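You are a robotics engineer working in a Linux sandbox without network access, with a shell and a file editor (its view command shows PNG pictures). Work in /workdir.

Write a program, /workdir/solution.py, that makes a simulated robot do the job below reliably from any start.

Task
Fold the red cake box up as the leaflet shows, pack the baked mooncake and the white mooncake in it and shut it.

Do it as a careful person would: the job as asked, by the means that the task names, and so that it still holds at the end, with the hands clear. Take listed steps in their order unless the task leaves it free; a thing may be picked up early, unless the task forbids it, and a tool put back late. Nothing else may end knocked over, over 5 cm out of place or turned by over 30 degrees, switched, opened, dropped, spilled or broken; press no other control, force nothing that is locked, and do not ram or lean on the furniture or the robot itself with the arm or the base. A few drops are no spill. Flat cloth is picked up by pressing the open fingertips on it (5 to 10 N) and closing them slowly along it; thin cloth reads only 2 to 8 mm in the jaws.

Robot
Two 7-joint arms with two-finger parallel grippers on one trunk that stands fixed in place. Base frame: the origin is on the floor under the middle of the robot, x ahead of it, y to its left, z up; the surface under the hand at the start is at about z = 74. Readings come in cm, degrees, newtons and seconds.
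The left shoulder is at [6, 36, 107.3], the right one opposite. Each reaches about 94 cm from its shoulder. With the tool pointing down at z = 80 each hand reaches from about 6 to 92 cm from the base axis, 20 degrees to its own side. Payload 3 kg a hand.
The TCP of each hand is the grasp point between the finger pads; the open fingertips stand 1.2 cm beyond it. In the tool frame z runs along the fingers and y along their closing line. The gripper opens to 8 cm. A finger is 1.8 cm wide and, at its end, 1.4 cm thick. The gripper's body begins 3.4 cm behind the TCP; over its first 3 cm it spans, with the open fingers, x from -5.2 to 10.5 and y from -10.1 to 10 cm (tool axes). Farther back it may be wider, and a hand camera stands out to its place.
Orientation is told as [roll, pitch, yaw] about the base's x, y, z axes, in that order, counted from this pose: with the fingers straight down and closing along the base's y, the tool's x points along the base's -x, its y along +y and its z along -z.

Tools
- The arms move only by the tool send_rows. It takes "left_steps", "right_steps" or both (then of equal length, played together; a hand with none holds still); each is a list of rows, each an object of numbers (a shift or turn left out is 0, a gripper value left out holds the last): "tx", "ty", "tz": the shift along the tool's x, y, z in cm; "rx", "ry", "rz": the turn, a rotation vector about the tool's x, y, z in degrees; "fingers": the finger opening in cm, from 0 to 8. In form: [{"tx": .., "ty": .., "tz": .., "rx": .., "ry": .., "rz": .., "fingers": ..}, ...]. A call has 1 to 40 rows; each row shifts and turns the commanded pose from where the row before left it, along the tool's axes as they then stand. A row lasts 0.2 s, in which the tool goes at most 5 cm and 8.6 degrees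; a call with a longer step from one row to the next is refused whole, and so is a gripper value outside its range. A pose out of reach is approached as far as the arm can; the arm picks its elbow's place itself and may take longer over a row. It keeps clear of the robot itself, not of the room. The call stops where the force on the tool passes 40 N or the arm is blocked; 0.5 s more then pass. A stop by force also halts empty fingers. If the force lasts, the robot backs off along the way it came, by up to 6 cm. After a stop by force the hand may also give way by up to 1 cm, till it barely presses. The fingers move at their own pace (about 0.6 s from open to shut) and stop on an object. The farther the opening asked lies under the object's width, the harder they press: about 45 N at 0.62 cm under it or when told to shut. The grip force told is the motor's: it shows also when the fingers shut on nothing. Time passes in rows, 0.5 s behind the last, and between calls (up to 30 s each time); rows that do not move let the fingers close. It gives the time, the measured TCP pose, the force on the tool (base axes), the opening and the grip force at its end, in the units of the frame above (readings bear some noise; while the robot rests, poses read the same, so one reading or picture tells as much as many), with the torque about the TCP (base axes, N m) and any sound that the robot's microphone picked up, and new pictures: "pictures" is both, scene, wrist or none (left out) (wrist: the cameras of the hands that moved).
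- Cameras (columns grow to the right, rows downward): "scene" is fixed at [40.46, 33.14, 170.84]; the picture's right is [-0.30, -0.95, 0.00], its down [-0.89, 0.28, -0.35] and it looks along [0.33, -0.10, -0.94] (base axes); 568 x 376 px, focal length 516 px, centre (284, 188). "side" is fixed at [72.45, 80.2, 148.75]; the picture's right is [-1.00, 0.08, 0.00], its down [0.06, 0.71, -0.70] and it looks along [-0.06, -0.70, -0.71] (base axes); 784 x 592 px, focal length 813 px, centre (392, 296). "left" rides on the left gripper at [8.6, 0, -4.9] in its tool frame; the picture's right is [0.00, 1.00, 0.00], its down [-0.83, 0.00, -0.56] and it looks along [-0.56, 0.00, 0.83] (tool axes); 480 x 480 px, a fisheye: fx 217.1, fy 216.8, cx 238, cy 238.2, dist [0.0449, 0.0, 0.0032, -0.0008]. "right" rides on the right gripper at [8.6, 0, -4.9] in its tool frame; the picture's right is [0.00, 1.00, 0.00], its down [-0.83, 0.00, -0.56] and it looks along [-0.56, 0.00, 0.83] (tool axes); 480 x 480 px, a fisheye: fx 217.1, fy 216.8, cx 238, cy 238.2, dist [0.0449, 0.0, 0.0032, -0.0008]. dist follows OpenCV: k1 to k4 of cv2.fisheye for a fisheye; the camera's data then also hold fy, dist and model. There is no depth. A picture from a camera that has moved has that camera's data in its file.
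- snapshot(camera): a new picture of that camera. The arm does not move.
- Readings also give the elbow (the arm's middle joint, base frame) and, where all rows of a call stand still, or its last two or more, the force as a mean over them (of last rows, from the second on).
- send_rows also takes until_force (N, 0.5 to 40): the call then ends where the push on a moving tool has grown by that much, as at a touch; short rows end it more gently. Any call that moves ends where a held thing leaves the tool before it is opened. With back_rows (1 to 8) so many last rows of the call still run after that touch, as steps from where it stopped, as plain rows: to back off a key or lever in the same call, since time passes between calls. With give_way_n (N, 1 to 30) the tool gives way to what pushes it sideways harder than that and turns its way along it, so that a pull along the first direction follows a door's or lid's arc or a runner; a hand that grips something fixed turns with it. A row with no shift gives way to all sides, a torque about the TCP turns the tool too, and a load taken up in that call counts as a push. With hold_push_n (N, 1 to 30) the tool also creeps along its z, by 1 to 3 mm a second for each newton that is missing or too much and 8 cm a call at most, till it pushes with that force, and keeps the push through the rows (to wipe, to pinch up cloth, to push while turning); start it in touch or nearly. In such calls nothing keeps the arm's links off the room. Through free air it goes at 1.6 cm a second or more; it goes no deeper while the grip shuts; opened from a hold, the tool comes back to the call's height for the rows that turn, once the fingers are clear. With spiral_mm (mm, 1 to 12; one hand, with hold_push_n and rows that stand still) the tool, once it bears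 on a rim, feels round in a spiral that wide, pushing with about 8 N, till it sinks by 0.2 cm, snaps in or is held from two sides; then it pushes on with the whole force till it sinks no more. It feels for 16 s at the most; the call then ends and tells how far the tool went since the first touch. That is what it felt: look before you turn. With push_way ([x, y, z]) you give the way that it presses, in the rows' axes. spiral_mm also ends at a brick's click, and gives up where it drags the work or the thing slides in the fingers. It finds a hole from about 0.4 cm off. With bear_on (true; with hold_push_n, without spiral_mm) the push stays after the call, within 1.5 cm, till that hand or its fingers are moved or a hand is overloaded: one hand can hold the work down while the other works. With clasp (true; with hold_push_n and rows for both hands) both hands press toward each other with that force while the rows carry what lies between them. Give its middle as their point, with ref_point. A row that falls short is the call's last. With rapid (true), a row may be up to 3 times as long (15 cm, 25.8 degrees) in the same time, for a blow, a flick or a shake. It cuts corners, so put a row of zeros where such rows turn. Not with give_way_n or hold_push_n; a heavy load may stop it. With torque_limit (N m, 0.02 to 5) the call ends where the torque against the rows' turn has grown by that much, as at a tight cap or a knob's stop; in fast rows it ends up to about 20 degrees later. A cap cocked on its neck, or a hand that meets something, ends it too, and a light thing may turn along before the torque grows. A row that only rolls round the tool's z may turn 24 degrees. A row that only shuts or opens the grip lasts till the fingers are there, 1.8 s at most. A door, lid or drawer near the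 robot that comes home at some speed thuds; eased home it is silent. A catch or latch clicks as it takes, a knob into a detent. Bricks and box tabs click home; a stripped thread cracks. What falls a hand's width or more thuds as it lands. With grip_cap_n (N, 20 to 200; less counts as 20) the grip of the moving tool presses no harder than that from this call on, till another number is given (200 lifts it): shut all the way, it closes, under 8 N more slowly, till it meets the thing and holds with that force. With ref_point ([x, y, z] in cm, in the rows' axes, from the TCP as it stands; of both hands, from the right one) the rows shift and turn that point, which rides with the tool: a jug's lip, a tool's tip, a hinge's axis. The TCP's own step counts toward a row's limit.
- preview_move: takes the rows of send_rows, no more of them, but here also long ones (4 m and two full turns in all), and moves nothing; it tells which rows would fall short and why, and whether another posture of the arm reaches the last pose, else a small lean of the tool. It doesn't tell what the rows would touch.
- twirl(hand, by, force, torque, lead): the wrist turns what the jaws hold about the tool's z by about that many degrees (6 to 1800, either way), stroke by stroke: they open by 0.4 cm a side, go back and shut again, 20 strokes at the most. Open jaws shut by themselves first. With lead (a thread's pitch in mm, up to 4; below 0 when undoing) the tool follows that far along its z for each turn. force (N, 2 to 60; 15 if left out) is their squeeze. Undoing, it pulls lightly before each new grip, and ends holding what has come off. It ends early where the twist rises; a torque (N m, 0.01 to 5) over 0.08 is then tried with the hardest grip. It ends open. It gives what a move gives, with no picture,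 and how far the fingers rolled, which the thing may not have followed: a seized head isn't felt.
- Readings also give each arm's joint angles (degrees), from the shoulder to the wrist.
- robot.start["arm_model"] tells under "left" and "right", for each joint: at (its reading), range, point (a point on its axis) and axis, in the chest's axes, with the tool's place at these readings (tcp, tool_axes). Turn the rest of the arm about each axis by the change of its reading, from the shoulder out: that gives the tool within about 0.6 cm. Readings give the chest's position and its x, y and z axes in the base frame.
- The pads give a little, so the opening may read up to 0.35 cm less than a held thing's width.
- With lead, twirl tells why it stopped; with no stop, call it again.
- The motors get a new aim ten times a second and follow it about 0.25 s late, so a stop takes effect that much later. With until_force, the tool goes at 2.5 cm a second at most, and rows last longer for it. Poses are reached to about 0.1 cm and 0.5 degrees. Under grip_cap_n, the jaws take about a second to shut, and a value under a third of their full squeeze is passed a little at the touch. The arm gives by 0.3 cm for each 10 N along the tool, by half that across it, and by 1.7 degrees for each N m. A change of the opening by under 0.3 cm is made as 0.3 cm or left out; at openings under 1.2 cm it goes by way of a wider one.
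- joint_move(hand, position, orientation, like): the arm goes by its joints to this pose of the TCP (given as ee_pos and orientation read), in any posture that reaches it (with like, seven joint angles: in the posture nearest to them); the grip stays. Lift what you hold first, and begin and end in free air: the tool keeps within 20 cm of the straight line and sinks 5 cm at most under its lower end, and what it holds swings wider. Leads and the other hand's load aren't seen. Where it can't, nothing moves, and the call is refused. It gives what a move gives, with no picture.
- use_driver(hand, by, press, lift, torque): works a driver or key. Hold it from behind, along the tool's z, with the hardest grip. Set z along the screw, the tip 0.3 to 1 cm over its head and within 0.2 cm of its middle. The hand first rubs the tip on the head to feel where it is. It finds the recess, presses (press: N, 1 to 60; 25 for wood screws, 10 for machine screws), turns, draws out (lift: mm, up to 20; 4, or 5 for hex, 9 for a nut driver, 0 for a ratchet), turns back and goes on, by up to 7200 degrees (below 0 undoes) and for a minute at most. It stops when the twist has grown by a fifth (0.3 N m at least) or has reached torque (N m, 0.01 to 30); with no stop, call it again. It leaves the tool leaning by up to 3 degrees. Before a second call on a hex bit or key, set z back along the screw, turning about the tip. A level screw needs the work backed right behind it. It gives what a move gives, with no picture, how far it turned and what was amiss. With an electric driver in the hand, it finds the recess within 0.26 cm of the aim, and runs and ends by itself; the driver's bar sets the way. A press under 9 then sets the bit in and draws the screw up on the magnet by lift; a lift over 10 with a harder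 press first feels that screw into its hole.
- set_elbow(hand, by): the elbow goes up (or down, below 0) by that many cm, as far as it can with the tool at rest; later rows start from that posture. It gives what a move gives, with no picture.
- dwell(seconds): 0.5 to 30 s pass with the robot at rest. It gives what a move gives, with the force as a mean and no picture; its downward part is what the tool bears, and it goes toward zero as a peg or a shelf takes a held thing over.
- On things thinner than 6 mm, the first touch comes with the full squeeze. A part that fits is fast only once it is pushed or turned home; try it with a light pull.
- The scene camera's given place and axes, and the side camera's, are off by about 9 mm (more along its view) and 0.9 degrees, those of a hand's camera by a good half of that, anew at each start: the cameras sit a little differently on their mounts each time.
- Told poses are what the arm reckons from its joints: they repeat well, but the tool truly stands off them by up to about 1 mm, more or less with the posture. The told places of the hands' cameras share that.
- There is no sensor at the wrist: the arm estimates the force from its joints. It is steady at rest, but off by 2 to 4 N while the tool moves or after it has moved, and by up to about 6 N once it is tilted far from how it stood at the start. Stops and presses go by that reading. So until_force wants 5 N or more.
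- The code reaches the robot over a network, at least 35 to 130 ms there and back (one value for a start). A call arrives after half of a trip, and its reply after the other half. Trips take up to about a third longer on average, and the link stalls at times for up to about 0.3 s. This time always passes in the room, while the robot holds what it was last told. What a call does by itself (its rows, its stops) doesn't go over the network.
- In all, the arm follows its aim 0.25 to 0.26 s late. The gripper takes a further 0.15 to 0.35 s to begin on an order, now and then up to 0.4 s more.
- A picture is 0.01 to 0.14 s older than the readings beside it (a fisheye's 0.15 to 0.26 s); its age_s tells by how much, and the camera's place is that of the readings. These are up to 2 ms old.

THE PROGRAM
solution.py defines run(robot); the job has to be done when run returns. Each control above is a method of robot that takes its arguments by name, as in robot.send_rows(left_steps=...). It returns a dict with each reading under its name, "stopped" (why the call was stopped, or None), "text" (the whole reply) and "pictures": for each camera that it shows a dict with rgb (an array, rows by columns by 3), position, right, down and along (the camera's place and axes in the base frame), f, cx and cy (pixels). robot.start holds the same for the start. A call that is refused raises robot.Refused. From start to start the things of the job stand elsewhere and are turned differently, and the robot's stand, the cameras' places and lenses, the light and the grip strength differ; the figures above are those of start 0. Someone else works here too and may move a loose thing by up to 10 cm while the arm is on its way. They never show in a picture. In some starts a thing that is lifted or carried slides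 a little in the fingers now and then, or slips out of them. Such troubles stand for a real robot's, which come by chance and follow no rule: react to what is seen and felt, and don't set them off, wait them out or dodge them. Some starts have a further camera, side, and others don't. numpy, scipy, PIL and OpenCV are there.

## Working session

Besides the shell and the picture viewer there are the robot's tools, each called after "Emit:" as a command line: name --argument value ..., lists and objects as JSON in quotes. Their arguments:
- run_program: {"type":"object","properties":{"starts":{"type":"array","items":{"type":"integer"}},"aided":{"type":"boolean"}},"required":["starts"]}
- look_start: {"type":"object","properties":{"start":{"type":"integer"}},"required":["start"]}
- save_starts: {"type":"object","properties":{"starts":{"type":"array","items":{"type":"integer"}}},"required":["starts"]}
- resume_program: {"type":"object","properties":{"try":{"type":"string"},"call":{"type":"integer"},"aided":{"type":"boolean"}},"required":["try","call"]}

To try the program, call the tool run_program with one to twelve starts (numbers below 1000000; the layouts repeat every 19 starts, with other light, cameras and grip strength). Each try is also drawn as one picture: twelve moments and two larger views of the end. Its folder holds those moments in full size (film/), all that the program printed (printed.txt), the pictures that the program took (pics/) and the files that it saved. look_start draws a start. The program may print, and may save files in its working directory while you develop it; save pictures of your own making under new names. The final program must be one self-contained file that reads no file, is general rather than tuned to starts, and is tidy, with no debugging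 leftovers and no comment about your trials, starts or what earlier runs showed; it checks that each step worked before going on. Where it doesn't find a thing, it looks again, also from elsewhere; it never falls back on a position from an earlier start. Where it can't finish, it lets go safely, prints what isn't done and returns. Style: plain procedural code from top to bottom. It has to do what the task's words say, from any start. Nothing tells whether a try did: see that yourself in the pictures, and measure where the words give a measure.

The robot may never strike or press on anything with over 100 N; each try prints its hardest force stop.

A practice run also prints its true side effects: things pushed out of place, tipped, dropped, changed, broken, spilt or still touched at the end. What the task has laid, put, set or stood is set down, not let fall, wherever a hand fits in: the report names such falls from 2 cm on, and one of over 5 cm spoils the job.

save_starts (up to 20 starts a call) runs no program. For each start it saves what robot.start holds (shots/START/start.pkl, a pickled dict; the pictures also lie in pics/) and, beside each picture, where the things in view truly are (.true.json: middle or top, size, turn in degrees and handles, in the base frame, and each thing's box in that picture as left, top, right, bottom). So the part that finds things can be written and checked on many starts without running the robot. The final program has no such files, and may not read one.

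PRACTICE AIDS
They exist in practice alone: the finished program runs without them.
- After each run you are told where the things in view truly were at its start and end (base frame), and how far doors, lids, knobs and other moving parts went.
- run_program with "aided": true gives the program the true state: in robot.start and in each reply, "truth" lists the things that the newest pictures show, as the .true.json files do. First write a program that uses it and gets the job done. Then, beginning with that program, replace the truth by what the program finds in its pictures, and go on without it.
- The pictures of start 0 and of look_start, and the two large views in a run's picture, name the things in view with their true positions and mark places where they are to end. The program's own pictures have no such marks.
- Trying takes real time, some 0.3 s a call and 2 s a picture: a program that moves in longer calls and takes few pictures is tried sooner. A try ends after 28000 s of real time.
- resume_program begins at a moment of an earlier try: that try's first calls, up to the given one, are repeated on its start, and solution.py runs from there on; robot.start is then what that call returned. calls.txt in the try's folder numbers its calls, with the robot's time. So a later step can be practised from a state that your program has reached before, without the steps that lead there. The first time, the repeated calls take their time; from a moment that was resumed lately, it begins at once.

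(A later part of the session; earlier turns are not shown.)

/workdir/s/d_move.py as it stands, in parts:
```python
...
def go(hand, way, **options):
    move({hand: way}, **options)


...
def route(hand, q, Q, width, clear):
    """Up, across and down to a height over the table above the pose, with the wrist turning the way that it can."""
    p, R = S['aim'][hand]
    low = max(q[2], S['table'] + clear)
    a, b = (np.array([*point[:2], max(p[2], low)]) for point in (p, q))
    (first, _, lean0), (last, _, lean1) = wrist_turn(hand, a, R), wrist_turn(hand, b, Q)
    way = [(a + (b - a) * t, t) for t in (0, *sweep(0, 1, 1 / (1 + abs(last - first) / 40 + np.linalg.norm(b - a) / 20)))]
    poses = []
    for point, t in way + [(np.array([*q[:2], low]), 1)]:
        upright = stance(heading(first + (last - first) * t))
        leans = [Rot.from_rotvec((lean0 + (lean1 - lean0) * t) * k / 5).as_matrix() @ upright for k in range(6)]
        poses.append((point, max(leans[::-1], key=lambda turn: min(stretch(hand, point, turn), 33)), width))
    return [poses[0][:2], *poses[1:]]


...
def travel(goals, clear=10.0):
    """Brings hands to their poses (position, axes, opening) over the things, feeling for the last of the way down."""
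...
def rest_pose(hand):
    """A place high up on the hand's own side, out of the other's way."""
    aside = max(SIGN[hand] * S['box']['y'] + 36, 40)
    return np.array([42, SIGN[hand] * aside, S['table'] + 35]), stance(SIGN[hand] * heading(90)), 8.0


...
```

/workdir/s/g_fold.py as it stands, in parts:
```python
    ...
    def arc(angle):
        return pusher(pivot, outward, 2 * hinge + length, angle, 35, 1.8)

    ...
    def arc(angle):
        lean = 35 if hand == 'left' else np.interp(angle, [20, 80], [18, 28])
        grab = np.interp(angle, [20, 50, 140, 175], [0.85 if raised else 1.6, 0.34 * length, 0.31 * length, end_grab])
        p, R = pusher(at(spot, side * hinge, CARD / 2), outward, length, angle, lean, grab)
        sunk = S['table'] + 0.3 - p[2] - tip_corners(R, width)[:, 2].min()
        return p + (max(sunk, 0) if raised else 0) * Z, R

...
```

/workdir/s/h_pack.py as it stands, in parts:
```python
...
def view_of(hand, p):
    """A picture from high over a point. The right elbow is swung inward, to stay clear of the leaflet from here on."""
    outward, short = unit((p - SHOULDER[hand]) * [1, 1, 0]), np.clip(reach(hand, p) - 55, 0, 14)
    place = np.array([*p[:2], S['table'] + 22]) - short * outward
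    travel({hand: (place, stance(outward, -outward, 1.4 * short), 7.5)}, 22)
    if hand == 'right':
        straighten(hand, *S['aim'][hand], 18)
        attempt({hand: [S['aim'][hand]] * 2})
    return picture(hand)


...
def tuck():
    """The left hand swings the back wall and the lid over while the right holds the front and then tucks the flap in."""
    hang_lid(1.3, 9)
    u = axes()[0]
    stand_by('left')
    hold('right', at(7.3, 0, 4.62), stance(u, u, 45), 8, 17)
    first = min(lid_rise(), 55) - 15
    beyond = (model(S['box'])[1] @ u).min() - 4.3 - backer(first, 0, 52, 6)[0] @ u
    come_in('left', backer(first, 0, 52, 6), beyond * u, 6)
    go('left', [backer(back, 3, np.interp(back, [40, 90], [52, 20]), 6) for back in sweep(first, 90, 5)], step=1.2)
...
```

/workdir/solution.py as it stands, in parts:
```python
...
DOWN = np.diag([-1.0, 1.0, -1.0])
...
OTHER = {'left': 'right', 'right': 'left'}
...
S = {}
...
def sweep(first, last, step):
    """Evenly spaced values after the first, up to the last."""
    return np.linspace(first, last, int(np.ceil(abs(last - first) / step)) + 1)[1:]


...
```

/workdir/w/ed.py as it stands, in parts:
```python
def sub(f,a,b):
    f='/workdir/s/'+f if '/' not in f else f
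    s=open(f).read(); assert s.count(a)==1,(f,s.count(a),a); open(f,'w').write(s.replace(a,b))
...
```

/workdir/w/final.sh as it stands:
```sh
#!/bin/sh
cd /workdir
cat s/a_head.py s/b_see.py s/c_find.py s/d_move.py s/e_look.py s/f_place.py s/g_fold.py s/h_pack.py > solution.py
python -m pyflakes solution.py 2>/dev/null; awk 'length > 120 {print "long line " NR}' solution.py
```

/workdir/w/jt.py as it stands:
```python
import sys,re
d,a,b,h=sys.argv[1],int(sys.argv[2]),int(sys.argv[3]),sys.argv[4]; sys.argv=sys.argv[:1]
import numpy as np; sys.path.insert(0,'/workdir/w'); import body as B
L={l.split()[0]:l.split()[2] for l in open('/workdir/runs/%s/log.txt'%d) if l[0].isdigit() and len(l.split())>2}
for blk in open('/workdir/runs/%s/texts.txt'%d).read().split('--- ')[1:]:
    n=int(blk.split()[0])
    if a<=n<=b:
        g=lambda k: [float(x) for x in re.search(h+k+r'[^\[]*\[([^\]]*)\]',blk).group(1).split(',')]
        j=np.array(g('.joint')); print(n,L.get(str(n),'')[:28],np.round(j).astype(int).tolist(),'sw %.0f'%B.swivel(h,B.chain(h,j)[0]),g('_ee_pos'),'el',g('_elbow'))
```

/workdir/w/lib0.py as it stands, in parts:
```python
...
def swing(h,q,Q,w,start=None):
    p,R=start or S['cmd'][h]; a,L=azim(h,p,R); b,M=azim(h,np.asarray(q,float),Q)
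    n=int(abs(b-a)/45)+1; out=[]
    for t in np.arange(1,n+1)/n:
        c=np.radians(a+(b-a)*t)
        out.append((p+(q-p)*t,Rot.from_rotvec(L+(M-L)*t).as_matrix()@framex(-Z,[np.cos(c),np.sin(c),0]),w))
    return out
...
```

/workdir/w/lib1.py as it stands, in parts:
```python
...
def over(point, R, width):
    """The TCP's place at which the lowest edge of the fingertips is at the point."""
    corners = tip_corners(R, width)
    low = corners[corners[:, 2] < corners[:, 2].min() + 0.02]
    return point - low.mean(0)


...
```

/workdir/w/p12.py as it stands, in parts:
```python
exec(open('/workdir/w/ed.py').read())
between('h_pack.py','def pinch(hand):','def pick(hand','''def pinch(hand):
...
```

```bash
cd /workdir; cat s/e_look.py s/f_place.py s/g_fold.py
```

```text
# ---------------------------------------------------------------- keeping track of the box

def axes():
    return heading(S['box']['yaw']), heading(S['box']['yaw'] + 90)


def at(a, b=0.0, z=0.0):
    u, v = axes()
    return np.array([S['box']['x'], S['box']['y'], S['table']]) + a * u + b * v + z * Z


def side_toward(way):
    return 1 if axes()[1] @ way > 0 else -1


def lid_point(back, lid, distance):
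    """The point on the lid's mid-plane that far from its hinge, at these angles of back wall and lid."""
    return at(-FLOOR_U - WALL * cos(back) - distance * cos(back + lid), 0,
              CARD / 2 + WALL * sin(back) + distance * sin(back + lid))


def lid_rise():
    """The angle at which the lid's end stands over the foot of the back wall."""
    end = lid_point(S['box']['back'], S['box']['lid'], LID) - at(-FLOOR_U)
    return bearing([-end @ axes()[0], end[2]])


def picture(camera):
    view = S['robot'].snapshot(camera=camera)['pictures'][camera]
    return {**view, **{key: np.array(view[key]) for key in ('position', 'right', 'down', 'along')}, 'camera': camera}


def overlook(height=28.0, swing=0.0):
    """Pictures from both hands, held side by side over the box."""
    points = model(S['box'])[1]
    middle = (points.min(0) + points.max(0)) / 2
    middle = np.array([*middle[:2], S['table'] + height]) - max(middle[0] - 54, 0) * S['along']
    aside = (12 + abs(swing) / 30) * S['out']
    middle -= max(reach('right', middle - aside) - 73, 0) * unit((middle - aside - SHOULDER['right']) * [1, 1, 0])
    travel({hand: (middle + SIGN[hand] * aside, stance(SIGN[hand] * rot(Z, swing) @ S['out']), 8.0)
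            for hand in HANDS}, height)
    return [picture(hand) for hand in HANDS]


def guesses():
    """The box as it should be folded now and, if that differs, as it was last seen to be folded."""
    changed = any(abs(S['box'][name] - angle) > 10 for name, angle in S['folds'].items())
    return [S['box'], {**S['box'], **S['folds']}][:1 + changed]


def search():
    """Finds the box anew: with the scene camera, or else with the hands' cameras from a few places."""
    travel({hand: rest_pose(hand) for hand in HANDS}, 35)
    finds = []
    for camera, y in (('scene', 0), ('left', 20), ('right', -20), ('left', 0)):
        if camera in HANDS:
            travel({camera: (np.array([52, y, S['table'] + 42]), DOWN, 8.0), OTHER[camera]: rest_pose(OTHER[camera])}, 35)
        view = picture(camera)
        finds += [search_box(view, guess, (55, y)) for guess in guesses()]
        overlap, state = max(finds, key=lambda pair: pair[0])
        if overlap > 0.7:
            break
    if overlap < 0.55:
        raise Trouble('the box is not to be seen')
    S['box'] = state


def look(*creases):
    """Measures where the box stands and how far these creases are folded."""
    for height, strictness in ((28, 1), (31, 0.8), (34, 0.8), (28, 0.7)):
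        S['views'] = views = overlook(height)
        fits, covers = [], []
        for guess in guesses():
            state, share = fit_box(views, rough_fit(views, guess, creases), creases)
            covers.append(cover(views, state))
            if share > 0.45 * strictness and covers[-1] > 0.7 * strictness:
                state = {**guess, **{name: state[name] for name in ('x', 'y', 'yaw', *creases)}}
                fits.append((share + cover(views, state) - 0.07 * len(fits), state))
        if fits:
            state = max(fits, key=lambda pair: pair[0])[1]
            moved = np.hypot(state['x'] - S['box']['x'], state['y'] - S['box']['y'])
            S['box'], S['folds'] = state, {name: state[name] for name in CREASES}
            if moved < 4:
                return
        elif max(covers) < 0.56 or strictness < 1:
            search()
    raise Trouble('the box does not look as it should')


def survey():
    """Finds the blank, the table's left edge and the cakes, and how the hands' cameras sit on their mounts."""
    search()
    views = overlook(30, -70) + overlook(24, 70) + overlook()
    S['mounts'] = {}
    balance(views, at(0))
    S['box'], share = fit_box(views, rough_fit(views[-2:], S['box']), cameras=HANDS, reaches=(2, 1.5, 0.8, 0.4, 0.4))
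    edge = table_edge(views, 60, 160)
    if share < 0.5 or edge is None:
        raise Trouble('the pictures of the blank and the table do not agree')
    S['out'], S['edge'] = edge
    S['along'] = np.cross(S['out'], Z)
    travel({hand: rest_pose(hand) for hand in HANDS}, 35)
    scene = picture('scene')
    balance([scene], at(0))
    fit_box([scene, *views], S['box'], cameras=('scene',), reaches=(3, 2, 1.5, 0.8, 0.4))
    for cake in CAKES:
        S['cakes'][cake] = max((spot_cake(view, cake, at(0) + 25 * S['along'], 35) for view in (scene, *views)),
                               key=lambda pair: pair[0])[1]


# ---------------------------------------------------------------- bringing the box to its places

def middle_of(state):
    return np.array([state['x'], state['y'], S['table']])


def placed(middle, yaw):
    return {**S['box'], 'x': middle[0], 'y': middle[1], 'yaw': yaw}


def room(state):
    """How far the box would be from the nearest cake that is still to be packed."""
    points = model(state)[1][:, :2]
    return min((np.linalg.norm(points - cake[:2], axis=1).min() for cake in S['cakes'].values()), default=99)


def reach(hand, p):
    return np.linalg.norm((p - SHOULDER[hand])[:2])


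def station(front, inside, spot=0.0, ahead=0.0, inward=20.0):
    """The box with its front that way and its middle that far inside the edge, the part at u = spot handy for both
    arms. The right hand has to get as far as ahead of that part and inward of the edge."""
    for s in np.arange(80, -20, -0.5):
        work = S['edge'] * S['out'] + s * S['along']
        if (work - 8 * S['out'])[0] < 53 and reach('right', work + ahead * S['along'] - inward * S['out']) < 76:
            goal = placed(work - inside * S['out'] - spot * front, bearing(front))
            if room(goal) > 7.5:
                return goal
    raise Trouble('there is no room to work at the edge of the table')


def passage(goal):
    """The box's states on its way to the goal. It turns near the table's edge and clear of the cakes."""
    a, b = middle_of(S['box']), middle_of(goal)
    turn = wrap(goal['yaw'] - S['box']['yaw'])
    count = int(abs(turn) / 3 + np.linalg.norm(b - a) / 1.5) + 2
    pivot = (a + b) / 2
    if abs(turn) > 50:
        pivot += 2 * S['out'] + abs((b - a) @ S['along']) / 2 * S['along']
    margin = min(7.5, room(S['box']) - 0.2)
    for back in range(0, 20, 2):
        bends = np.array([a, pivot - back * S['along'], b])
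        way = [placed([np.interp(t, [0, 0.5, 1], bends[:, k]) for k in (0, 1)],
                      S['box']['yaw'] + turn * np.interp(t, [0.2, 0.8], [0, 1])) for t in sweep(0, 1, 1 / count)]
        if min(map(room, way)) > margin:
            break
    return way


def riding(pose, way):
    """The poses of a hand that keeps this hold of the box while the box goes through these states."""
    turns = [rot(Z, state['yaw'] - S['box']['yaw']) for state in way]
    return [(middle_of(state) + turn @ (pose[0] - at(0)), turn @ pose[1]) for state, turn in zip(way, turns)]


def easiest(holds, way):
    """Of several holds (hand, point, axes, ...), the one that strains its arm least all the way."""
    return min(holds, key=lambda hold: max(strain(hold[0], *pose) for pose in riding(hold[1:3], [S['box'], *way])))


def drag(goal):
    """Draws the flat blank over the table under two fingertips on a side panel, where they can turn it best."""
    way, v = passage(goal), axes()[1]
    side = side_toward(-S['out'])
    point = at(0, side * (FLOOR_V + (2.4 if S['box']['side', side] < 17 else -2.5)), CARD)
    hand, _, R = easiest([(h, point, stance(x, -x, 26)) for h in HANDS for x in (v, -v)], way)
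    travel({OTHER[hand]: rest_pose(OTHER[hand])}, 28)
    hold(hand, point, R, 8, 14)
    seen = rough_fit([picture('scene')], S['box'])
    if np.linalg.norm(middle_of(seen) - at(0)) > 2:
        S['box'] = seen
    else:
        poses, S['box'] = riding(S['aim'][hand], way), goal
        go(hand, poses, step=0.8, turn=2)
    lift([hand])


def grip_side(hand, side, camera, a=0.0, lean=0.0, press=0.0, upright=91):
    """Takes a side wall from above, sets it upright (or to that angle) and bears down on it.

    Gives the hand's pose as a function of the wall's angle."""
    outward, hinge = side * axes()[1], at(a, side * FLOOR_V, CARD / 2)

    def pose(angle, height=2 - press / STIFFNESS):
        turn = rot(np.cross(Z, outward), 90 - angle)
        R = turn @ stance(camera, camera, lean)
        return hinge + height * turn[:, 2] - TIP * R[:, 2], R

    angle = np.clip(S['box']['side', side] - 3, 70, upright)
    travel({hand: (*pose(angle, 6), 3.6)})
    go(hand, [pose(angle, 2)], until_force=10)
    go(hand, [(*pose(angle, 2), 0.0)] * 7, grip_cap_n=40)
    if not 0.1 < jaws(hand)[0] < 0.8:
        raise Trouble('the %s hand missed the side wall' % hand)
    go(hand, [pose(upright, 2), pose(upright)], step=0.3, turn=4)
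    return pose


def slide(goal):
    """Slides the box by a side wall. Once the lid is up, the hand keeps to the front, clear of lid and cakes."""
    way, u = passage(goal), axes()[0]
    spot, cameras = (3.6, [u]) if lid_rise() > 24 else (0.0, [u, -u])
    holds = [(h, at(spot, side * FLOOR_V, 3), stance(x), side) for h in HANDS for side in (1, -1) for x in cameras]
    hand, _, R, side = easiest(holds, way)
    travel({OTHER[hand]: rest_pose(OTHER[hand])}, 28)
    grip_side(hand, side, R[:, 0], spot)
    poses, S['box'] = riding(S['aim'][hand], way), goal
    go(hand, poses)
    let_go(hand)


def bring(front, inside, spot=0.0, slack=0.9, skew=4.0, **limits):
    """Drags or slides the box till it stands at that station."""
    for _ in range(6):
        goal = station(front, inside, spot, **limits)
        off = middle_of(goal) + spot * front - at(spot)
        if abs(off @ S['out']) < slack and abs(off @ S['along']) < 2.5 and axes()[0] @ front > cos(skew):
            return
        if min(S['box'][name] for name in SIDES) > 55:
            slide(goal)
        else:
            drag(goal)
        look()
    raise Trouble('the box does not get to its place')


def lengthwise():
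    """The way along the table's edge that is nearer to the way the box's front faces."""
    return S['along'] * (1 if axes()[0] @ S['along'] > 0 else -1)


# ---------------------------------------------------------------- folding

def edge_at(point, outward, lean):
    """The pose, leaning outward, at which the inner edge of the fingertips is at the point."""
    R = stance(outward, outward, lean)
    return point - TIP * R[:, 2] + FINGER_HALF * R[:, 0], R


def pusher(hinge, outward, length, angle, lean, grab):
    """The pose at which both fingers bear on the outside of a panel that stands at that angle."""
    radial, normal = outward * cos(angle) + Z * sin(angle), outward * sin(angle) - Z * cos(angle)
    edge = hinge + length * radial + grab * (stance(outward, outward, lean)[:, 2] if angle < 90 - lean else -radial)
    gap = CARD / 2 + (2 * FINGER_HALF * max(0, -sin(angle + lean)) if angle > 90 else 0)
    return edge_at(edge + gap * normal, outward, lean)


def come_in(hand, pose, offset, width):
    """Comes down beside a pose and then moves in to it."""
    travel({hand: (pose[0] + offset, pose[1], width)})
    go(hand, [pose], step=0.8)


def stand_by(hand):
    """Moves a hand out of the way of the other, which is about to hold the box."""
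    p, R = S['aim'][hand]
    go(hand, [(p + 10 * SIGN[hand] * S['out'], R)])


def crease_right(kind, spot, hook, hinge, length, width):
    """Holds the right panel of a pair flat and tips the rest of the box up, which starts that panel's crease."""
    left = side_toward(S['out'])
    outward = left * axes()[1]
    stand_by('left')
    hold('right', at(spot, -left * (hinge + 2.1), CARD), stance(-outward, -outward, 26), width, 20)
    pivot = at(hook, -left * hinge, CARD / 2)

    def arc(angle):
        return pusher(pivot, outward, 2 * hinge + length, angle, 35, 1.8)

    come_in('left', arc(-2), 2.5 * outward, 2.5)
    go('left', [arc(angle) for angle in sweep(-2, 46, 3)])
    attempt({'left': [arc(angle) for angle in (*sweep(46, 64, 3), 64)]})
    go('left', [arc(angle) for angle in sweep(55, 28, 3)], step=1.5)
    go('right', [shifted('right', 1.0 * Z), shifted('right', 4 * Z - 1.5 * outward)], step=0.5)
    go('left', [arc(angle) for angle in sweep(28, -2, 3)] + [(arc(-2)[0] + 3 * outward, arc(-2)[1])])
    S['box'][kind, -left] = 28
    look((kind, left), (kind, -left))
    if S['box'][kind, -left] < 17:
        raise Trouble('the right %s has not begun to fold' % kind)


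def overfold(hand, kind, spot, hinge, length, width, last):
    """Folds the panel on this hand's side far past upright, so that it springs back to about upright."""
    side = side_toward(SIGN[hand] * S['out'])
    outward, now = side * axes()[1], S['box'][kind, side]
    raised, end_grab = hand == 'right' or now > 20, 0.5 if kind == 'wing' else 1.5

    def arc(angle):
        lean = 35 if hand == 'left' else np.interp(angle, [20, 80], [18, 28])
        grab = np.interp(angle, [20, 50, 140, 175], [0.85 if raised else 1.6, 0.34 * length, 0.31 * length, end_grab])
        p, R = pusher(at(spot, side * hinge, CARD / 2), outward, length, angle, lean, grab)
        sunk = S['table'] + 0.3 - p[2] - tip_corners(R, width)[:, 2].min()
        return p + (max(sunk, 0) if raised else 0) * Z, R

    first = max(now - 12, 20) if raised else -2
    come_in(hand, arc(first), (1.5 if raised else 2) * outward, width)
    go(hand, [arc(angle) for angle in sweep(first, 130, 6)], until_force=17)
    idle = force(hand)[2]
    attempt({hand: [arc(angle) for angle in (*sweep(130, last, 4), last)]}, until_force=22)
    for _ in range(3):
        if kind == 'wing' and force(hand)[2] < idle + 9:
            attempt({hand: [shifted(hand, -0.2 * Z)] * 2})
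    go(hand, [arc(angle) for angle in sweep(last - 10, 68, 8)])
    S['box'][kind, side] = 85


def fold_pair(kind, front, spot, hook, hinge, length, width, last, enough):
    """Folds up both sides or both wings, with the box's front facing that way. The left one overhangs the edge."""
    if min(S['box'][kind, side] for side in (1, -1)) >= enough:
        return
    bring(front, hinge + 0.5, spot)
    left = side_toward(S['out'])
    if S['box'][kind, -left] < 17:
        crease_right(kind, spot, hook, hinge, length, width)
        bring(front, hinge + 0.5, spot, slack=length - 2.7, skew=10)
    todo = [hand for hand in HANDS if S['box'][kind, left * SIGN[hand]] < enough]
    stand_by(todo[0])
    for hand in todo:
        holder = OTHER[hand]
        away = left * SIGN[holder] * axes()[1]
        cramped = S['box'][kind, left * SIGN[holder]] > 40
        lean, offset = (8, 5.6 if kind == 'wing' else 5) if cramped else (21, hinge - 3.9)
        hold(holder, at(spot * 0.95, 0, CARD) + offset * away, stance(away, away, lean), width + 1.5, 26, 8)
        overfold(hand, kind, spot, hinge, length, width, last)
        lift(HANDS)
        if hand != todo[-1]:
            go(holder, [shifted(holder, 8 * away)])
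            if twist(hand) > 60:
                travel({hand: rest_pose(hand)}, 28)
    look((kind, 1), (kind, -1))
    if min(S['box'][kind, side] for side in (1, -1)) < enough:
        raise Trouble('a %s does not stand up' % kind)


def fold_sides():
    fold_pair('side', lengthwise(), 0.0, -3.5, FLOOR_V, WALL, 6.0, 160, 68)


def ear_peg(end, side, angle, R):
    """Where the shut fingers stand to hold an ear at that angle."""
    u, v = axes()
    radial, normal = end * u * cos(angle) - side * v * sin(angle), end * u * sin(angle) + side * v * cos(angle)
    height = np.interp(angle, [20, 100], [1.7, 3.0])
    radius = np.interp(angle, [10, 60, 90, 150], [5.5, 4.2, 3.8, 3.3])
    thick = np.interp(angle, [20, 90], [1.4, 1.9])
    gap = CARD / 2 + FINGER_HALF * abs(normal @ unit(R[:, 0] * [1, 1, 0])) + thick * abs(normal @ R[:, 1])
    hinge = at(end * EAR_U, side * (FLOOR_V + height / np.tan(np.radians(S['box']['side', side]))), height)
    return hinge + radius * radial + gap * normal - TIP * R[:, 2], R


def ear(end, side):
    return 'front ear' if end > 0 else 'back ear', side


def sweep_ear(hand, end, side, R, first, last):
    travel({hand: (*ear_peg(end, side, first, R), 0.0)}, 8.5)
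    go(hand, [ear_peg(end, side, angle, R) for angle in sweep(first, last, 10)])
    back = [ear_peg(end, side, angle, R) for angle in sweep(last, 70, 12)]
    go(hand, back + [(back[-1][0] + 4 * Z, R)])
    S['box'][ear(end, side)] = 85


def fold_ears():
    """Each hand takes the ears on its side while the other holds the opposite wall. Where the table stands askew to
    the robot, each takes the ears at one end instead, while the other holds down the opposite end."""
    bring(lengthwise(), FLOOR_V + 0.5, slack=2.5)
    (u, v), askew = axes(), S['along'][1] > sin(22)
    for hand in HANDS:
        holder, side, end = OTHER[hand], side_toward(SIGN[hand] * S['out']), SIGN[hand] * round(u @ S['along'])
        ears, away = ([(end, 1), (end, -1)], end * u) if askew else ([(1, side), (-1, side)], side * v)
        ears, R = [pair for pair in ears if S['box'][ear(*pair)] < 50], stance(away, away, 15 if askew else 20)
        if not ears:
            continue
        travel({holder: rest_pose(holder)}, 28)
        travel({hand: (ear_peg(*ears[0], -45, R)[0] + 6 * Z, R, 0.0)}, 8)
        if askew:
            hold(holder, at(-14.8 * end, 0, CARD), stance(away, -away, 22), 8, 20)
        else:
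            camera = min((u, -u), key=lambda x: abs(wrist_turn(holder, at(0, -side * FLOOR_V), stance(x))[1]))
            grip_side(holder, -side, camera, press=15, upright=70)
        for pair in ears:
            sweep_ear(hand, *pair, R, -45, 162)
        let_go(holder, 8 if askew else 3.6)
    look(*SIDES, *EARS)
    if min(S['box'][name] for name in EARS) < 50:
        raise Trouble('an ear is not folded in')


def roller(camera, a, z, tilt, width):
    """The pose, with the jaws across the front wall, at which the inner finger's pad ends at u = a and height z."""
    u = axes()[0]
    R = stance(camera, u, tilt)
    return at(a, 0, z) + 4.6 * camera + width / 2 * (u * cos(tilt) - Z * sin(tilt)) - TIP * R[:, 2], R, width


def roll(held, camera):
    """Lifts the overhanging front wall and bends its inner half over the ears and down. The held side leans till the
    wall has pushed its ear in, and then stands upright as the wall's stop."""
    def path(*poses):
        return [roller(camera, *pose) for pose in poses]

    u = axes()[0]
    stand_by('left')
    side_at = grip_side('right', held, -u, -3.8, 20, 12, 74)
    come_in('left', roller(camera, 17, -2.7, 40, 5.5), 2.5 * u, 5.5)
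    go('left', [roller(camera, a, z, 40, 5.5) for a, z in ((16.5, 0), (15.2, 2.6), (13.5, 5), (11, 7))], step=0.7)
    go('right', [side_at(91)], turn=4)
    go('left', path((8.5, 7.9, 40, 5.5), (6.2, 7.9, 40, 5.5), (4.2, 7.7, 40, 5.5), (2.9, 6.7, 38, 5.5)), step=0.6)
    go('left', path((2.2, 5.6, 32, 5.5)), step=0.2, turn=2)
    let_go('right')
    go('right', [shifted('right', 6 * Z - 8 * u)])
    for _ in range(6):
        if not attempt({'left': path((2, 4, 20, 5.1), (2.5, 2.9, 10, 4.4))}, step=0.25, turn=3, until_force=13):
            break
        go('left', path((2.1, 5.7, 28, 5.4)) * 3, step=0.4)
    else:
        raise Trouble('the inner wall is stuck on an ear')
    for pose in path((3.3, 2, 0, 3.55), (4.2, 1.3, 0, 2.65), (5, 1.1, 0, 1.85)):
        attempt({'left': [pose] * 3}, step=0.3, turn=3, grip_cap_n=200)


def roll_front():
    """Rolls the front wall, pinches its halves together and presses on its top till the tabs click home."""
    bring(S['out'], FLOOR_U + 0.3, slack=0.6, ahead=-FLOOR_V, inward=11)
    far = side_toward(S['along'])
    held = far if reach('right', at(-3.8, far * FLOOR_V)) < 72 else -far
    camera = -held * axes()[1]
    if S['box']['front'] < 80:
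        roll(held, camera)
    else:
        travel({'left': roller(camera, 4.8, 1.1, 0, 3)})
    S['box'].update(front=90, top=82, inner=97)
    S['box'].update({(kind, side): 90 for kind in ('side', 'front ear') for side in (1, -1)})
    for _ in range(3):
        attempt({'left': [roller(camera, 5.95, 1.1, 0, 0.75)] * 5}, step=0.3, grip_cap_n=200)
        if not 0.7 < jaws('left')[0] < 1.6:
            raise Trouble('the inner wall has not come down')
        attempt({'left': [roller(camera, 5.95, 0.1, 0, 0.75)] * 2}, step=0.2)
        if not S['clicks']:
            attempt({'left': [(*S['aim']['left'], 0.35)] * 5})
        attempt({'left': [(*S['aim']['left'], 2)] * 4 + [roller(camera, 5.35, 1.1, 0, 2)]}, step=0.3)
        if S['clicks']:
            break
    let_go('left')
    if S['clicks']:
        S['folds'] = {name: S['box'][name] for name in CREASES}
    look('front')
    if not S['clicks'] or S['box']['front'] < 80:
        raise Trouble('the tabs of the front wall are not home')


def fold_wings():
    fold_pair('wing', -S['along'], WING_U, WING_U, WING_V, SKIRT, 2.5, 188, 82)


def fold_flap():
    """Folds the flap up to a right angle only: it has to keep enough spring to hold the lid shut."""
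    bring(-S['out'], 0.5 - FLAP_U, inward=20)
    u = axes()[0]

    def arc(angle):
        return pusher(at(FLAP_U, 0, CARD / 2), -u, SKIRT, angle, 35, np.interp(angle, [0, 20, 75], [1.7, 1.2, 1.0]))

    stand_by('left')
    hold('right', at(-17.2, 0, CARD), stance(u, u, 24), 7, 25)
    come_in('left', arc(-2), -2 * u, 5)
    go('left', [arc(angle) for angle in (*sweep(-2, 95, 7), 95, *sweep(95, 35, 8))] + [(arc(35)[0] - 2 * u, arc(35)[1])])
    lift(HANDS)
    S['box']['flap'] = 47
    look('flap')
    if S['box']['flap'] < 33:
        raise Trouble('the flap is not folded up')


def hang_lid(slack, skew):
    """Brings the box to where the back wall and the lid overhang the table's edge, turned toward the robot's left."""
    front = rot(Z, np.clip(90 - bearing(S['out']), -25, 25)) @ -S['out']
    bring(front, FLOOR_U + 1.0, slack=slack, skew=skew, inward=24)


def raise_back():
    """Folds the back ears till they clear the back wall, and swings that wall up by the lid's flap."""
    if lid_rise() >= 24:
        return
    hang_lid(0.6, 4)
    u = axes()[0]

    def arc(back):
        lid = np.clip(back, 0, 12)
        return pusher(lid_point(back, lid, LID), -u, 2.0, back + lid + 50, 48, 0)

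    stand_by('left')
    hold('right', at(6.5, 0, WALL + CARD), stance(u, u, 45), 8, 20)
    for side in (1, -1):
        sweep_ear('left', -1, side, stance(-u, -u, 5), 62, 180)
    come_in('left', arc(-2), -3.5 * u, 6)
    go('left', [arc(back) for back in (*sweep(-2, 90, 3.7), 90, *sweep(90, 22, 5))], step=2)
    attempt({'left': [shifted('left', -2 * u), (shifted('left', 4 * Z - 3 * u)[0], stance(-u, -u, 10))]})
    lift(['right'])
    S['box'].update(back=37, lid=2)
    look('back', 'lid')
    if lid_rise() < 24:
        raise Trouble('the back wall has not come up')
```

```bash
cd /workdir; grep -n "joint_move" runs/060_start102/log.txt | tail -12 | cut -c1-150; python w/jt.py 060_start102 330 352 right | cut -c1-170
```

```text
330 raise_back:1094 [10, 38, 29, 117, 80, 22, -135] sw 17 [52.96, 3.66, 80.53] el [30.01, -27.89, 128.01]
331 raise_back:1095 [10, 38, 29, 117, 80, 22, -135] sw 17 [52.96, 3.66, 80.53] el [30.01, -27.89, 128.01]
332 lift:560<raise_back [10, 37, 29, 118, 80, 22, -134] sw 17 [52.88, 3.58, 81.0] el [29.56, -27.99, 128.41]
333 lift:561<raise_back [10, 28, 28, 122, 75, 24, -125] sw 13 [52.84, 3.58, 86.76] el [26.29, -28.58, 131.79]
334 travel:508<overlook<look [9, 8, 27, 124, 62, 36, -103] sw 4 [52.83, 3.68, 101.98] el [17.2, -30.39, 137.48]
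335 travel:514<overlook<look [25, 16, 17, 106, -6, 59, -44] sw 5 [52.71, 5.12, 101.96] el [19.71, -26.81, 135.5]
336 travel:514<overlook<look [25, 16, 17, 106, -6, 59, -44] sw 5 [52.71, 5.13, 101.95] el [19.7, -26.79, 135.39]
339 travel:508<find_cake<pack [25, 16, 17, 106, -6, 59, -44] sw 5 [52.73, 5.14, 101.93] el [19.7, -26.71, 135.4]
340 travel:514<find_cake<pack [25, 16, 17, 106, -6, 59, -44] sw 5 [52.71, 5.13, 101.94] el [19.7, -26.71, 135.4]
341 travel:514<view_of<find_cake [1, 33, 22, 98, -20, 33, -168] sw 12 [75.08, -10.97, 95.97] el [29.51, -32.6, 129.72]
342 straighten:497<view_of<find_ [16, 31, 4, 98, -4, 31, -178] sw 2 [75.11, -10.92, 95.91] el [28.2, -28.88, 130.2]
343 view_of:1122<find_cake<pack [16, 31, 4, 98, -4, 32, -178] sw 2 [75.16, -10.96, 95.91] el [28.2, -28.88, 130.2]
345 travel:514<pick<pack [18, 62, 2, 72, -5, 12, -176] sw 2 [85.15, -7.63, 81.93] el [36.2, -26.0, 114.8]
347 pick:1194<pack [18, 80, 3, 46, -6, 21, -177] sw 3 [88.33, -6.47, 76.96] el [36.8, -25.49, 104.81]
348 pinch:1163<pick<pack [18, 80, 3, 46, -6, 21, -177] sw 3 [88.32, -6.48, 76.92] el [36.8, -25.49, 104.81]
349 pinch:1165<pick<pack [18, 80, 3, 46, -6, 21, -177] sw 3 [88.32, -6.47, 76.92] el [36.8, -25.49, 104.81]
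350 carry:1206<set_down<pack [17, 68, 4, 57, -7, 21, -176] sw 4 [88.26, -6.48, 83.89] el [36.8, -25.9, 111.42]
351 carry:1206<set_down<pack [52, 33, -6, 110, -2, 33, -130] sw -3 [50.34, 10.52, 83.88] el [21.31, -17.4, 129.32]
352 carry:1206<set_down<pack [53, 40, -6, 108, -1, 28, -131] sw -4 [50.37, 10.51, 78.07] el [22.79, -15.29, 126.1]
```

```bash
cd /workdir; cat s/b_see.py s/c_find.py; sh w/final.sh
```

```text
# ---------------------------------------------------------------- seeing

def eye(view, mount=None):
    """The camera's place and axes, put right by the shift and turn that were found for its mount."""
    mount = S['mounts'].get(view['camera'], np.zeros(6)) if mount is None else mount
    axes = np.column_stack([view['right'], view['down'], view['along']])
    return view['position'] + axes @ mount[:3], axes @ Rot.from_rotvec(np.radians(mount[3:])).as_matrix()


def colours(view, places, height=0.0):
    """What the picture shows at a grid of places (x, y) at that height over the table. Black where it shows none."""
    origin, axes = eye(view)
    x, y, z = np.moveaxis((np.insert(places, 2, S['table'] + height, axis=-1) - origin) @ axes, -1, 0)
    radius = np.hypot(x, y) + 1e-9
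    angle = np.arctan2(radius, z)
    if view.get('model') == 'fisheye':
        scale = angle * np.polyval([*view['dist'][::-1], 1], angle ** 2) / radius
        seen = angle < np.radians(60)
    else:
        scale, seen = 1 / np.maximum(z, 1e-6), z > 0
    column = np.where(seen, view['cx'] + view['f'] * scale * x, -9)
    row = view['cy'] + view.get('fy', view['f']) * scale * y
    picture = cv2.GaussianBlur(np.float32(view['rgb'] * S['gains'].get(view['camera'], 1)), (0, 0), 0.7)
    return cv2.remap(picture, np.float32(column), np.float32(row), cv2.INTER_LINEAR)


def grid(middle, half, step):
    ticks = np.arange(-half, half, step)
    return np.stack(np.meshgrid(middle[0] + ticks, middle[1] + ticks), -1)


def is_red(rgb):
    r, g, b = np.moveaxis(rgb, -1, 0)
    return (r > 25) & (g < 0.6 * r) & (b > 0.68 * g)


def red_patches(rgb, step):
    """The card's own red in a grid of colours, with the print, the cakes and the shadows inside it filled in."""
    red, r, g = is_red(rgb), rgb[..., 0], rgb[..., 1]
    if red.any():
        vivid = red & (r - g >= np.percentile((r - g)[red], 90))
        red &= g < r * (np.median(g[vivid] / r[vivid]) + 0.09)
    brush = np.ones((2 * round(0.5 / step) + 1,) * 2)
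    return binary_fill_holes(cv2.morphologyEx(np.uint8(red), cv2.MORPH_CLOSE, brush))


def is_wood(rgb, palest=0.8):
    r, g, b = np.moveaxis(rgb, -1, 0)
    return (g > 0.65 * r) & (b < palest * g) & (g < r) & (r > 50)


def balance(views, middle):
    """Finds the gains that take out each camera's brightness and colour cast, by the table's wood around a point."""
    for camera in {view['camera'] for view in views}:
        rgb = np.vstack([colours(view, grid(middle, 22, 0.5)) for view in views if view['camera'] == camera])
        wood = rgb[is_wood(rgb, 0.92)]
        if len(wood):
            S['gains'][camera] = S['gains'].get(camera, 1) * WOOD / np.median(wood, 0)


def rim(shape):
    """Points all round an outline, and the way it runs at each."""
    corners = np.insert(np.asarray(shape, float), 2, CARD / 2, axis=1)
    points, runs = [], []
    for a, b in zip(corners, np.roll(corners, -1, 0)):
        n = max(1, round(np.linalg.norm(b - a) / 0.4))
        points += [a + (b - a) * (i + 0.5) / n for i in range(n)]
        runs += [unit(b - a)] * n
    return corners, np.array(points), np.array(runs)


RIMS = {name: rim(panel[3]) for name, panel in PANELS.items()}


def model(state):
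    """The box as it stands in this state: each panel's corners, and points on all rims with their runs and faces."""
    frames, corners, points, runs, faces = {}, [], [], [], []
    for name, (parent, crease, way, _) in PANELS.items():
        if parent is None:
            R, t = rot(Z, state['yaw']), np.array([state['x'], state['y'], S['table']])
        else:
            pivot, turn = np.array([*crease, CARD / 2]), rot(np.cross([*way, 0], Z), state[name])
            R, t = frames[parent]
            R, t = R @ turn, t + R @ (pivot - turn @ pivot)
        frames[name] = R, t
        corners.append(RIMS[name][0] @ R.T + t)
        points.append(RIMS[name][1] @ R.T + t)
        runs.append(RIMS[name][2] @ R.T)
        faces.append(np.tile(R[:, 2], (len(points[-1]), 1)))
    return corners, np.vstack(points), np.vstack(runs), np.vstack(faces)


def shadow(origin, points):
    """Where the lines of sight through these points meet the table's plane."""
    return origin[:2] + (points[:, :2] - origin[:2]) * ((origin[2] - S['table']) / (origin[2] - points[:, 2:]))


def silhouette(origin, corners, places):
    """The box's shadow from that eye, drawn on a grid of places."""
    mask = np.zeros(places.shape[:2], np.uint8)
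    step = places[0, 1, 0] - places[0, 0, 0]
    for panel in corners:
        polygon = np.int32((shadow(origin, panel) - places[0, 0]) / step * 16)
        cv2.fillPoly(mask, [polygon], 1, shift=4)
        cv2.polylines(mask, [polygon], True, 1, max(1, round(0.2 / step)), shift=4)
    return mask


def edge_marks(view, state, reach):
    """Looks across the model's silhouette for the edge of the red card, as far as reach to each side."""
    origin, axes = eye(view)
    corners, points, runs, faces = model(state)
    flat = shadow(origin, points)
    normals = (shadow(origin, points + 0.1 * runs) - flat) @ [[0, 1], [-1, 0]]
    normals /= np.linalg.norm(normals, axis=1, keepdims=True) + 1e-9
    places = grid(flat.mean(0), 40, 0.1)
    mask = silhouette(origin, corners, places)

    def covered(shift):
        cell = np.clip(np.int32(np.round((flat + shift * normals - places[0, 0]) / 0.1)), 0, len(mask) - 1)
        return mask[cell[:, 1], cell[:, 0]] > 0

    outward = (covered(-0.35) & covered(-0.7) & ~covered(0.35) & ~covered(0.7)).astype(float)
    outward -= covered(0.35) & covered(0.7) & ~covered(-0.35) & ~covered(-0.7)
    index = np.flatnonzero(outward)
    flat, normals = flat[index], normals[index] * outward[index, None]
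    thickness = np.abs(np.sum((shadow(origin, points[index] + CARD / 2 * faces[index]) - flat) * normals, 1))
    offsets = np.arange(-reach - 0.5, reach + 0.51, 0.1)
    rgb = colours(view, flat[:, None] + (thickness[:, None] + offsets)[..., None] * normals[:, None])
    redness, red = rgb @ [1, -2, 1], is_red(rgb)
    fall = (redness[:, :-2] - redness[:, 2:])[:, 3:-3]
    score = (fall * (red[:, :-8] & ~red[:, 8:] & (rgb[:, 8:].sum(-1) > 0)))[:, 1:-1]
    best = np.argmax(score, 1) + 1
    a, b, c = (fall[np.arange(len(fall)), best + k] for k in (-1, 0, 1))
    found = offsets[best + 4] + 0.1 * np.clip((c - a) / np.maximum(4 * b - 2 * a - 2 * c, 1e-6), -1, 1)
    good = score.max(1) > 4
    rays = (np.insert(flat + found[:, None] * normals, 2, S['table'], axis=1) - origin) @ axes
    return index[good], normals[good], rays[good], np.sum(rgb.sum(-1).min(1) > 0)


def fit_box(views, state, free=(), cameras=(), reaches=(1.5, 0.8, 0.4, 0.4)):
    """Fits the box's place, its creases and the named cameras' mounts to the pictures. The free creases may be far off.

    Gives the new state and the share of the silhouette that agrees with it in the worst picture."""
    keys = ['x', 'y', 'yaw', *CREASES]
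    expected = np.array([state[name] for name in CREASES])
    trust = np.array([1 if cameras else 0.005 if name in free else 0.012 for name in CREASES])

    def unpack(values):
        return dict(zip(keys, values)), dict(zip(cameras, values[len(keys):].reshape(-1, 6)))

    def misses(values):
        guess, mounts = unpack(values)
        points, result = model(guess)[1], []
        for view, (index, normals, rays, _) in zip(views, marks):
            origin, axes = eye(view, mounts.get(view['camera']))
            result.append(np.sum((shadow(origin, points[index]) - shadow(origin, origin + rays @ axes.T)) * normals, 1))
        return result

    def errors(values):
        softened = reach / 4 * np.arctan(np.concatenate(misses(values)) / (reach / 4))
        return np.concatenate([softened, trust * (values[3:len(keys)] - expected), 0.1 * values[len(keys):]])

    values = np.concatenate([[state[k] for k in keys]] + [S['mounts'].get(c, np.zeros(6)) for c in cameras])
    bounds = np.transpose([RANGES.get(key, (-np.inf, np.inf)) for key in keys + [None] * 6 * len(cameras)])
    for reach in reaches:
        marks = [edge_marks(view, state, reach) for view in views]
        values = least_squares(errors, np.clip(values, *bounds), bounds=bounds, x_scale='jac', max_nfev=12).x
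        state, mounts = unpack(values)
        S['mounts'].update(mounts)
    return state, min(np.sum(np.abs(m) < 0.3) / max(mark[3], 60) for m, mark in zip(misses(values), marks))


def cover(views, state):
    """How well the model's silhouette and the red around it cover each other, in the worst picture."""
    corners, points = model(state)[:2]
    places, shares = grid(points.mean(0), 45, 0.25), []
    for view in views:
        rgb, mask = colours(view, places), silhouette(eye(view)[0], corners, places)
        near = (cv2.dilate(mask, np.ones((33, 33))) > 0) & (rgb.sum(-1) > 0)
        red = red_patches(rgb, 0.25)
        shares.append(np.sum(near & red & (mask > 0)) / max(np.sum(near & (red | (mask > 0))), 1))
    return min(shares)


def search_box(view, state, middle):
    """The place and turn in which the box, folded as in this state, best covers a red patch of the picture."""
    origin = eye(view)[0]
    places = grid(middle, 55, 0.5)
    red = cv2.morphologyEx(np.uint8(red_patches(colours(view, places), 0.5)), cv2.MORPH_OPEN, np.ones((3, 3)))
    count, labels, stats, _ = cv2.connectedComponentsWithStats(red * (places @ S['out'][:2] < S['edge'] + 25))
    best = 0, state
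    for label in [k for k in range(1, count) if 120 < stats[k, cv2.CC_STAT_AREA] / 4 < 1600]:
        patch = labels == label
        centre = places[patch].mean(0)
        for yaw in range(-180, 180, 5):
            guess = {**state, 'x': centre[0], 'y': centre[1], 'yaw': yaw}
            for _ in range(3):
                mask = silhouette(origin, model(guess)[0], places) > 0
                overlap = np.sum(mask & patch) / np.sum(mask | patch)
                best = max(best, (overlap, dict(guess)), key=lambda pair: pair[0])
                if mask.any():
                    guess['x'], guess['y'] = [guess['x'], guess['y']] + centre - places[mask].mean(0)
    return best


def rough_fit(views, state, free=()):
    """Shifts, turns and folds the model step by step till its silhouettes cover the red in the pictures."""
    places = grid(model(state)[1].mean(0), 40, 0.4)
    targets = [(eye(view)[0], colours(view, places)) for view in views]
    targets = [(origin, red_patches(rgb, 0.4), rgb.sum(-1) > 0) for origin, rgb in targets]

    def misfit(guess):
        corners = model(guess)[0]
        wrong = sum(np.sum(((silhouette(origin, corners, places) > 0) != red) & seen) for origin, red, seen in targets)
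        return wrong + 0.3 * sum(abs(guess[name] - state[name]) for name in free)

    best = state
    for size in (4, 2, 1, 0.5):
        if 'lid' in free and size in (4, 1):
            swings = [{**best, 'back': back, 'lid': lid, 'flap': flap}
                      for back in range(10, 91, 10) for lid in range(0, 101, 10) for flap in (10, 50, 90)]
            best = min([best, *swings], key=misfit)
        for key, step in (('x', size), ('y', size), ('yaw', 2 * size)) * 2:
            best = min(({**best, key: best[key] + k * step} for k in (0, -1, 1)), key=misfit)
        for name in free if size < 2 else ():
            best = min(({**best, name: angle} for angle in (best[name], *range(-30, 121, 10))), key=misfit)
    return best


def table_edge(views, first, last):
    """The longest straight edge of the table that faces between these bearings: its outward normal and offset."""
    points, outs = [], []
    for view in views:
        places = grid(view['position'], 60, 0.25)
        rgb = colours(view, places)
        wood = cv2.GaussianBlur(np.float32(is_wood(rgb)), (0, 0), 2.5)
        hidden = cv2.dilate(np.uint8((rgb.sum(-1) == 0) | (is_red(rgb) & (rgb[..., 0] > 90))), np.ones((7, 7)))
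        border = (np.abs(wood - 0.5) < 0.1) & (hidden == 0)
        slope = np.stack(np.gradient(wood)[::-1], -1)[border]
        points.append(places[border])
        outs.append(np.degrees(np.arctan2(-slope[:, 1], -slope[:, 0])))
    points, outs = np.vstack(points), np.concatenate(outs)
    best = np.zeros((0, 2)), first
    for facing in np.arange(first, last, 0.5):
        alike = points[np.abs(wrap(outs - facing)) < 15]
        offsets = alike @ heading(facing)[:2]
        counts, ticks = np.histogram(offsets, np.arange(-150, 150, 0.25))
        peak = ticks[np.argmax(np.convolve(counts, [1, 1, 1, 1], 'same'))]
        best = max(best, (alike[np.abs(offsets - peak) < 0.6], facing), key=lambda pair: len(pair[0]))
    if len(best[0]) < 80:
        return None
    normal = np.append(np.linalg.svd(best[0] - best[0].mean(0), full_matrices=False)[2][1], 0)
    normal *= np.sign(normal @ heading(best[1]))
    return normal, np.median(best[0] @ normal[:2])


def looks_like(cake, rgb):
    r, g, b = np.moveaxis(rgb, -1, 0)
    if cake == 'white':
        return (b > 0.73 * r) & (g > 0.85 * r) & (b < 1.15 * r) & (r > 70)
    return (g > 0.4 * r) & (g < 0.7 * r) & (b < 0.62 * g) & (r > 40)


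def spot_cake(view, cake, middle, half, foot=BOARD):
    """How clearly a round patch of that cake's colour and size stands out near the middle, and where."""
    places = grid(middle, half + 5, 0.2)
    rgb = colours(view, places, foot + CAKE_HEIGHT / 2)
    patch = np.float32(looks_like(cake, rgb))
    radius = np.linalg.norm(grid((0, 0), 4.7, 0.2) + 0.1, axis=-1)
    disc, ring = np.float32(radius < CAKE_RADIUS - 0.2), np.float32((radius > CAKE_RADIUS + 0.7) & (radius < 4.6))
    score = cv2.filter2D(patch, -1, disc / disc.sum() - ring / ring.sum())
    score[(places @ S['out'][:2] > S['edge']) | (np.linalg.norm(places - middle[:2], axis=-1) > half)] = 0
    centre = places[np.unravel_index(np.argmax(score), score.shape)]
    for _ in range(3):
        near = (patch > 0) & (np.linalg.norm(places - centre, axis=-1) < CAKE_RADIUS + 0.8)
        centre = places[near].mean(0) if near.any() else centre
    return score.max(), np.array([*centre, S['table'] + foot + CAKE_HEIGHT / 2])
long line 477
long line 642
long line 1064
long line 1285
```

```bash
cd /workdir; cat > w/tidy1.py <<'EOF'
exec(open('/workdir/w/ed.py').read())
sub('d_move.py', """    way = [(a + (b - a) * t, t) for t in (0, *sweep(0, 1, 1 / (1 + abs(last - first) / 40 + np.linalg.norm(b - a) / 20)))]
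""", """    legs = 1 + abs(last - first) / 40 + np.linalg.norm(b - a) / 20
    way = [(a + (b - a) * t, t) for t in (0, *sweep(0, 1, 1 / legs))]
""")
sub('e_look.py', """            travel({camera: (np.array([52, y, S['table'] + 42]), DOWN, 8.0), OTHER[camera]: rest_pose(OTHER[camera])}, 35)
""", """            above = np.array([52, y, S['table'] + 42]), DOWN, 8.0
            travel({camera: above, OTHER[camera]: rest_pose(OTHER[camera])}, 35)
""")
sub('g_fold.py', """    go('left', [arc(angle) for angle in (*sweep(-2, 95, 7), 95, *sweep(95, 35, 8))] + [(arc(35)[0] - 2 * u, arc(35)[1])])
""", """    swing = [arc(angle) for angle in (*sweep(-2, 95, 7), 95, *sweep(95, 35, 8))]
    go('left', swing + [(swing[-1][0] - 2 * u, swing[-1][1])])
""")
sub('h_pack.py', '''"""The left hand swings the back wall and the lid over while the right holds the front and then tucks the flap in."""''',
 '''"""The left hand swings the back wall and the lid over. The right holds the front and then tucks the flap in."""''')
sub('h_pack.py', '''"""A picture from high over a point. The right elbow is swung inward, to stay clear of the leaflet from here on."""''',
 '''"""A picture from high over a point. The right elbow goes inward as far as it can, away from the leaflet."""''')
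EOF
cat w/ed.py | head -20; python w/tidy1.py; sh w/final.sh
python - <<'EOF'
import re,ast
src=open('/workdir/solution.py').read()
t=ast.parse(src)
names=[]
for n in t.body:
    if isinstance(n,ast.FunctionDef): names.append(n.name)
    elif isinstance(n,ast.Assign):
        for tg in n.targets:
            for x in ast.walk(tg):
                if isinstance(x,ast.Name): names.append(x.id)
print([n for n in set(names) if len(re.findall(r'\b'+n+r'\b',src))<2])
EOF
```

```text
def sub(f,a,b):
    f='/workdir/s/'+f if '/' not in f else f
    s=open(f).read(); assert s.count(a)==1,(f,s.count(a),a); open(f,'w').write(s.replace(a,b))
def between(f,a,b,new):
    f='/workdir/s/'+f; s=open(f).read(); i=s.index(a); j=s.index(b,i) if b else len(s); open(f,'w').write(s[:i]+new+s[j:])
['run']
```

```bash
cd /workdir; cp solution.py w/sol_061.py; python -c "import ast;ast.parse(open('solution.py').read())"; grep -c "" solution.py; grep -n "truth\|open(" solution.py
```

```text
1383
```

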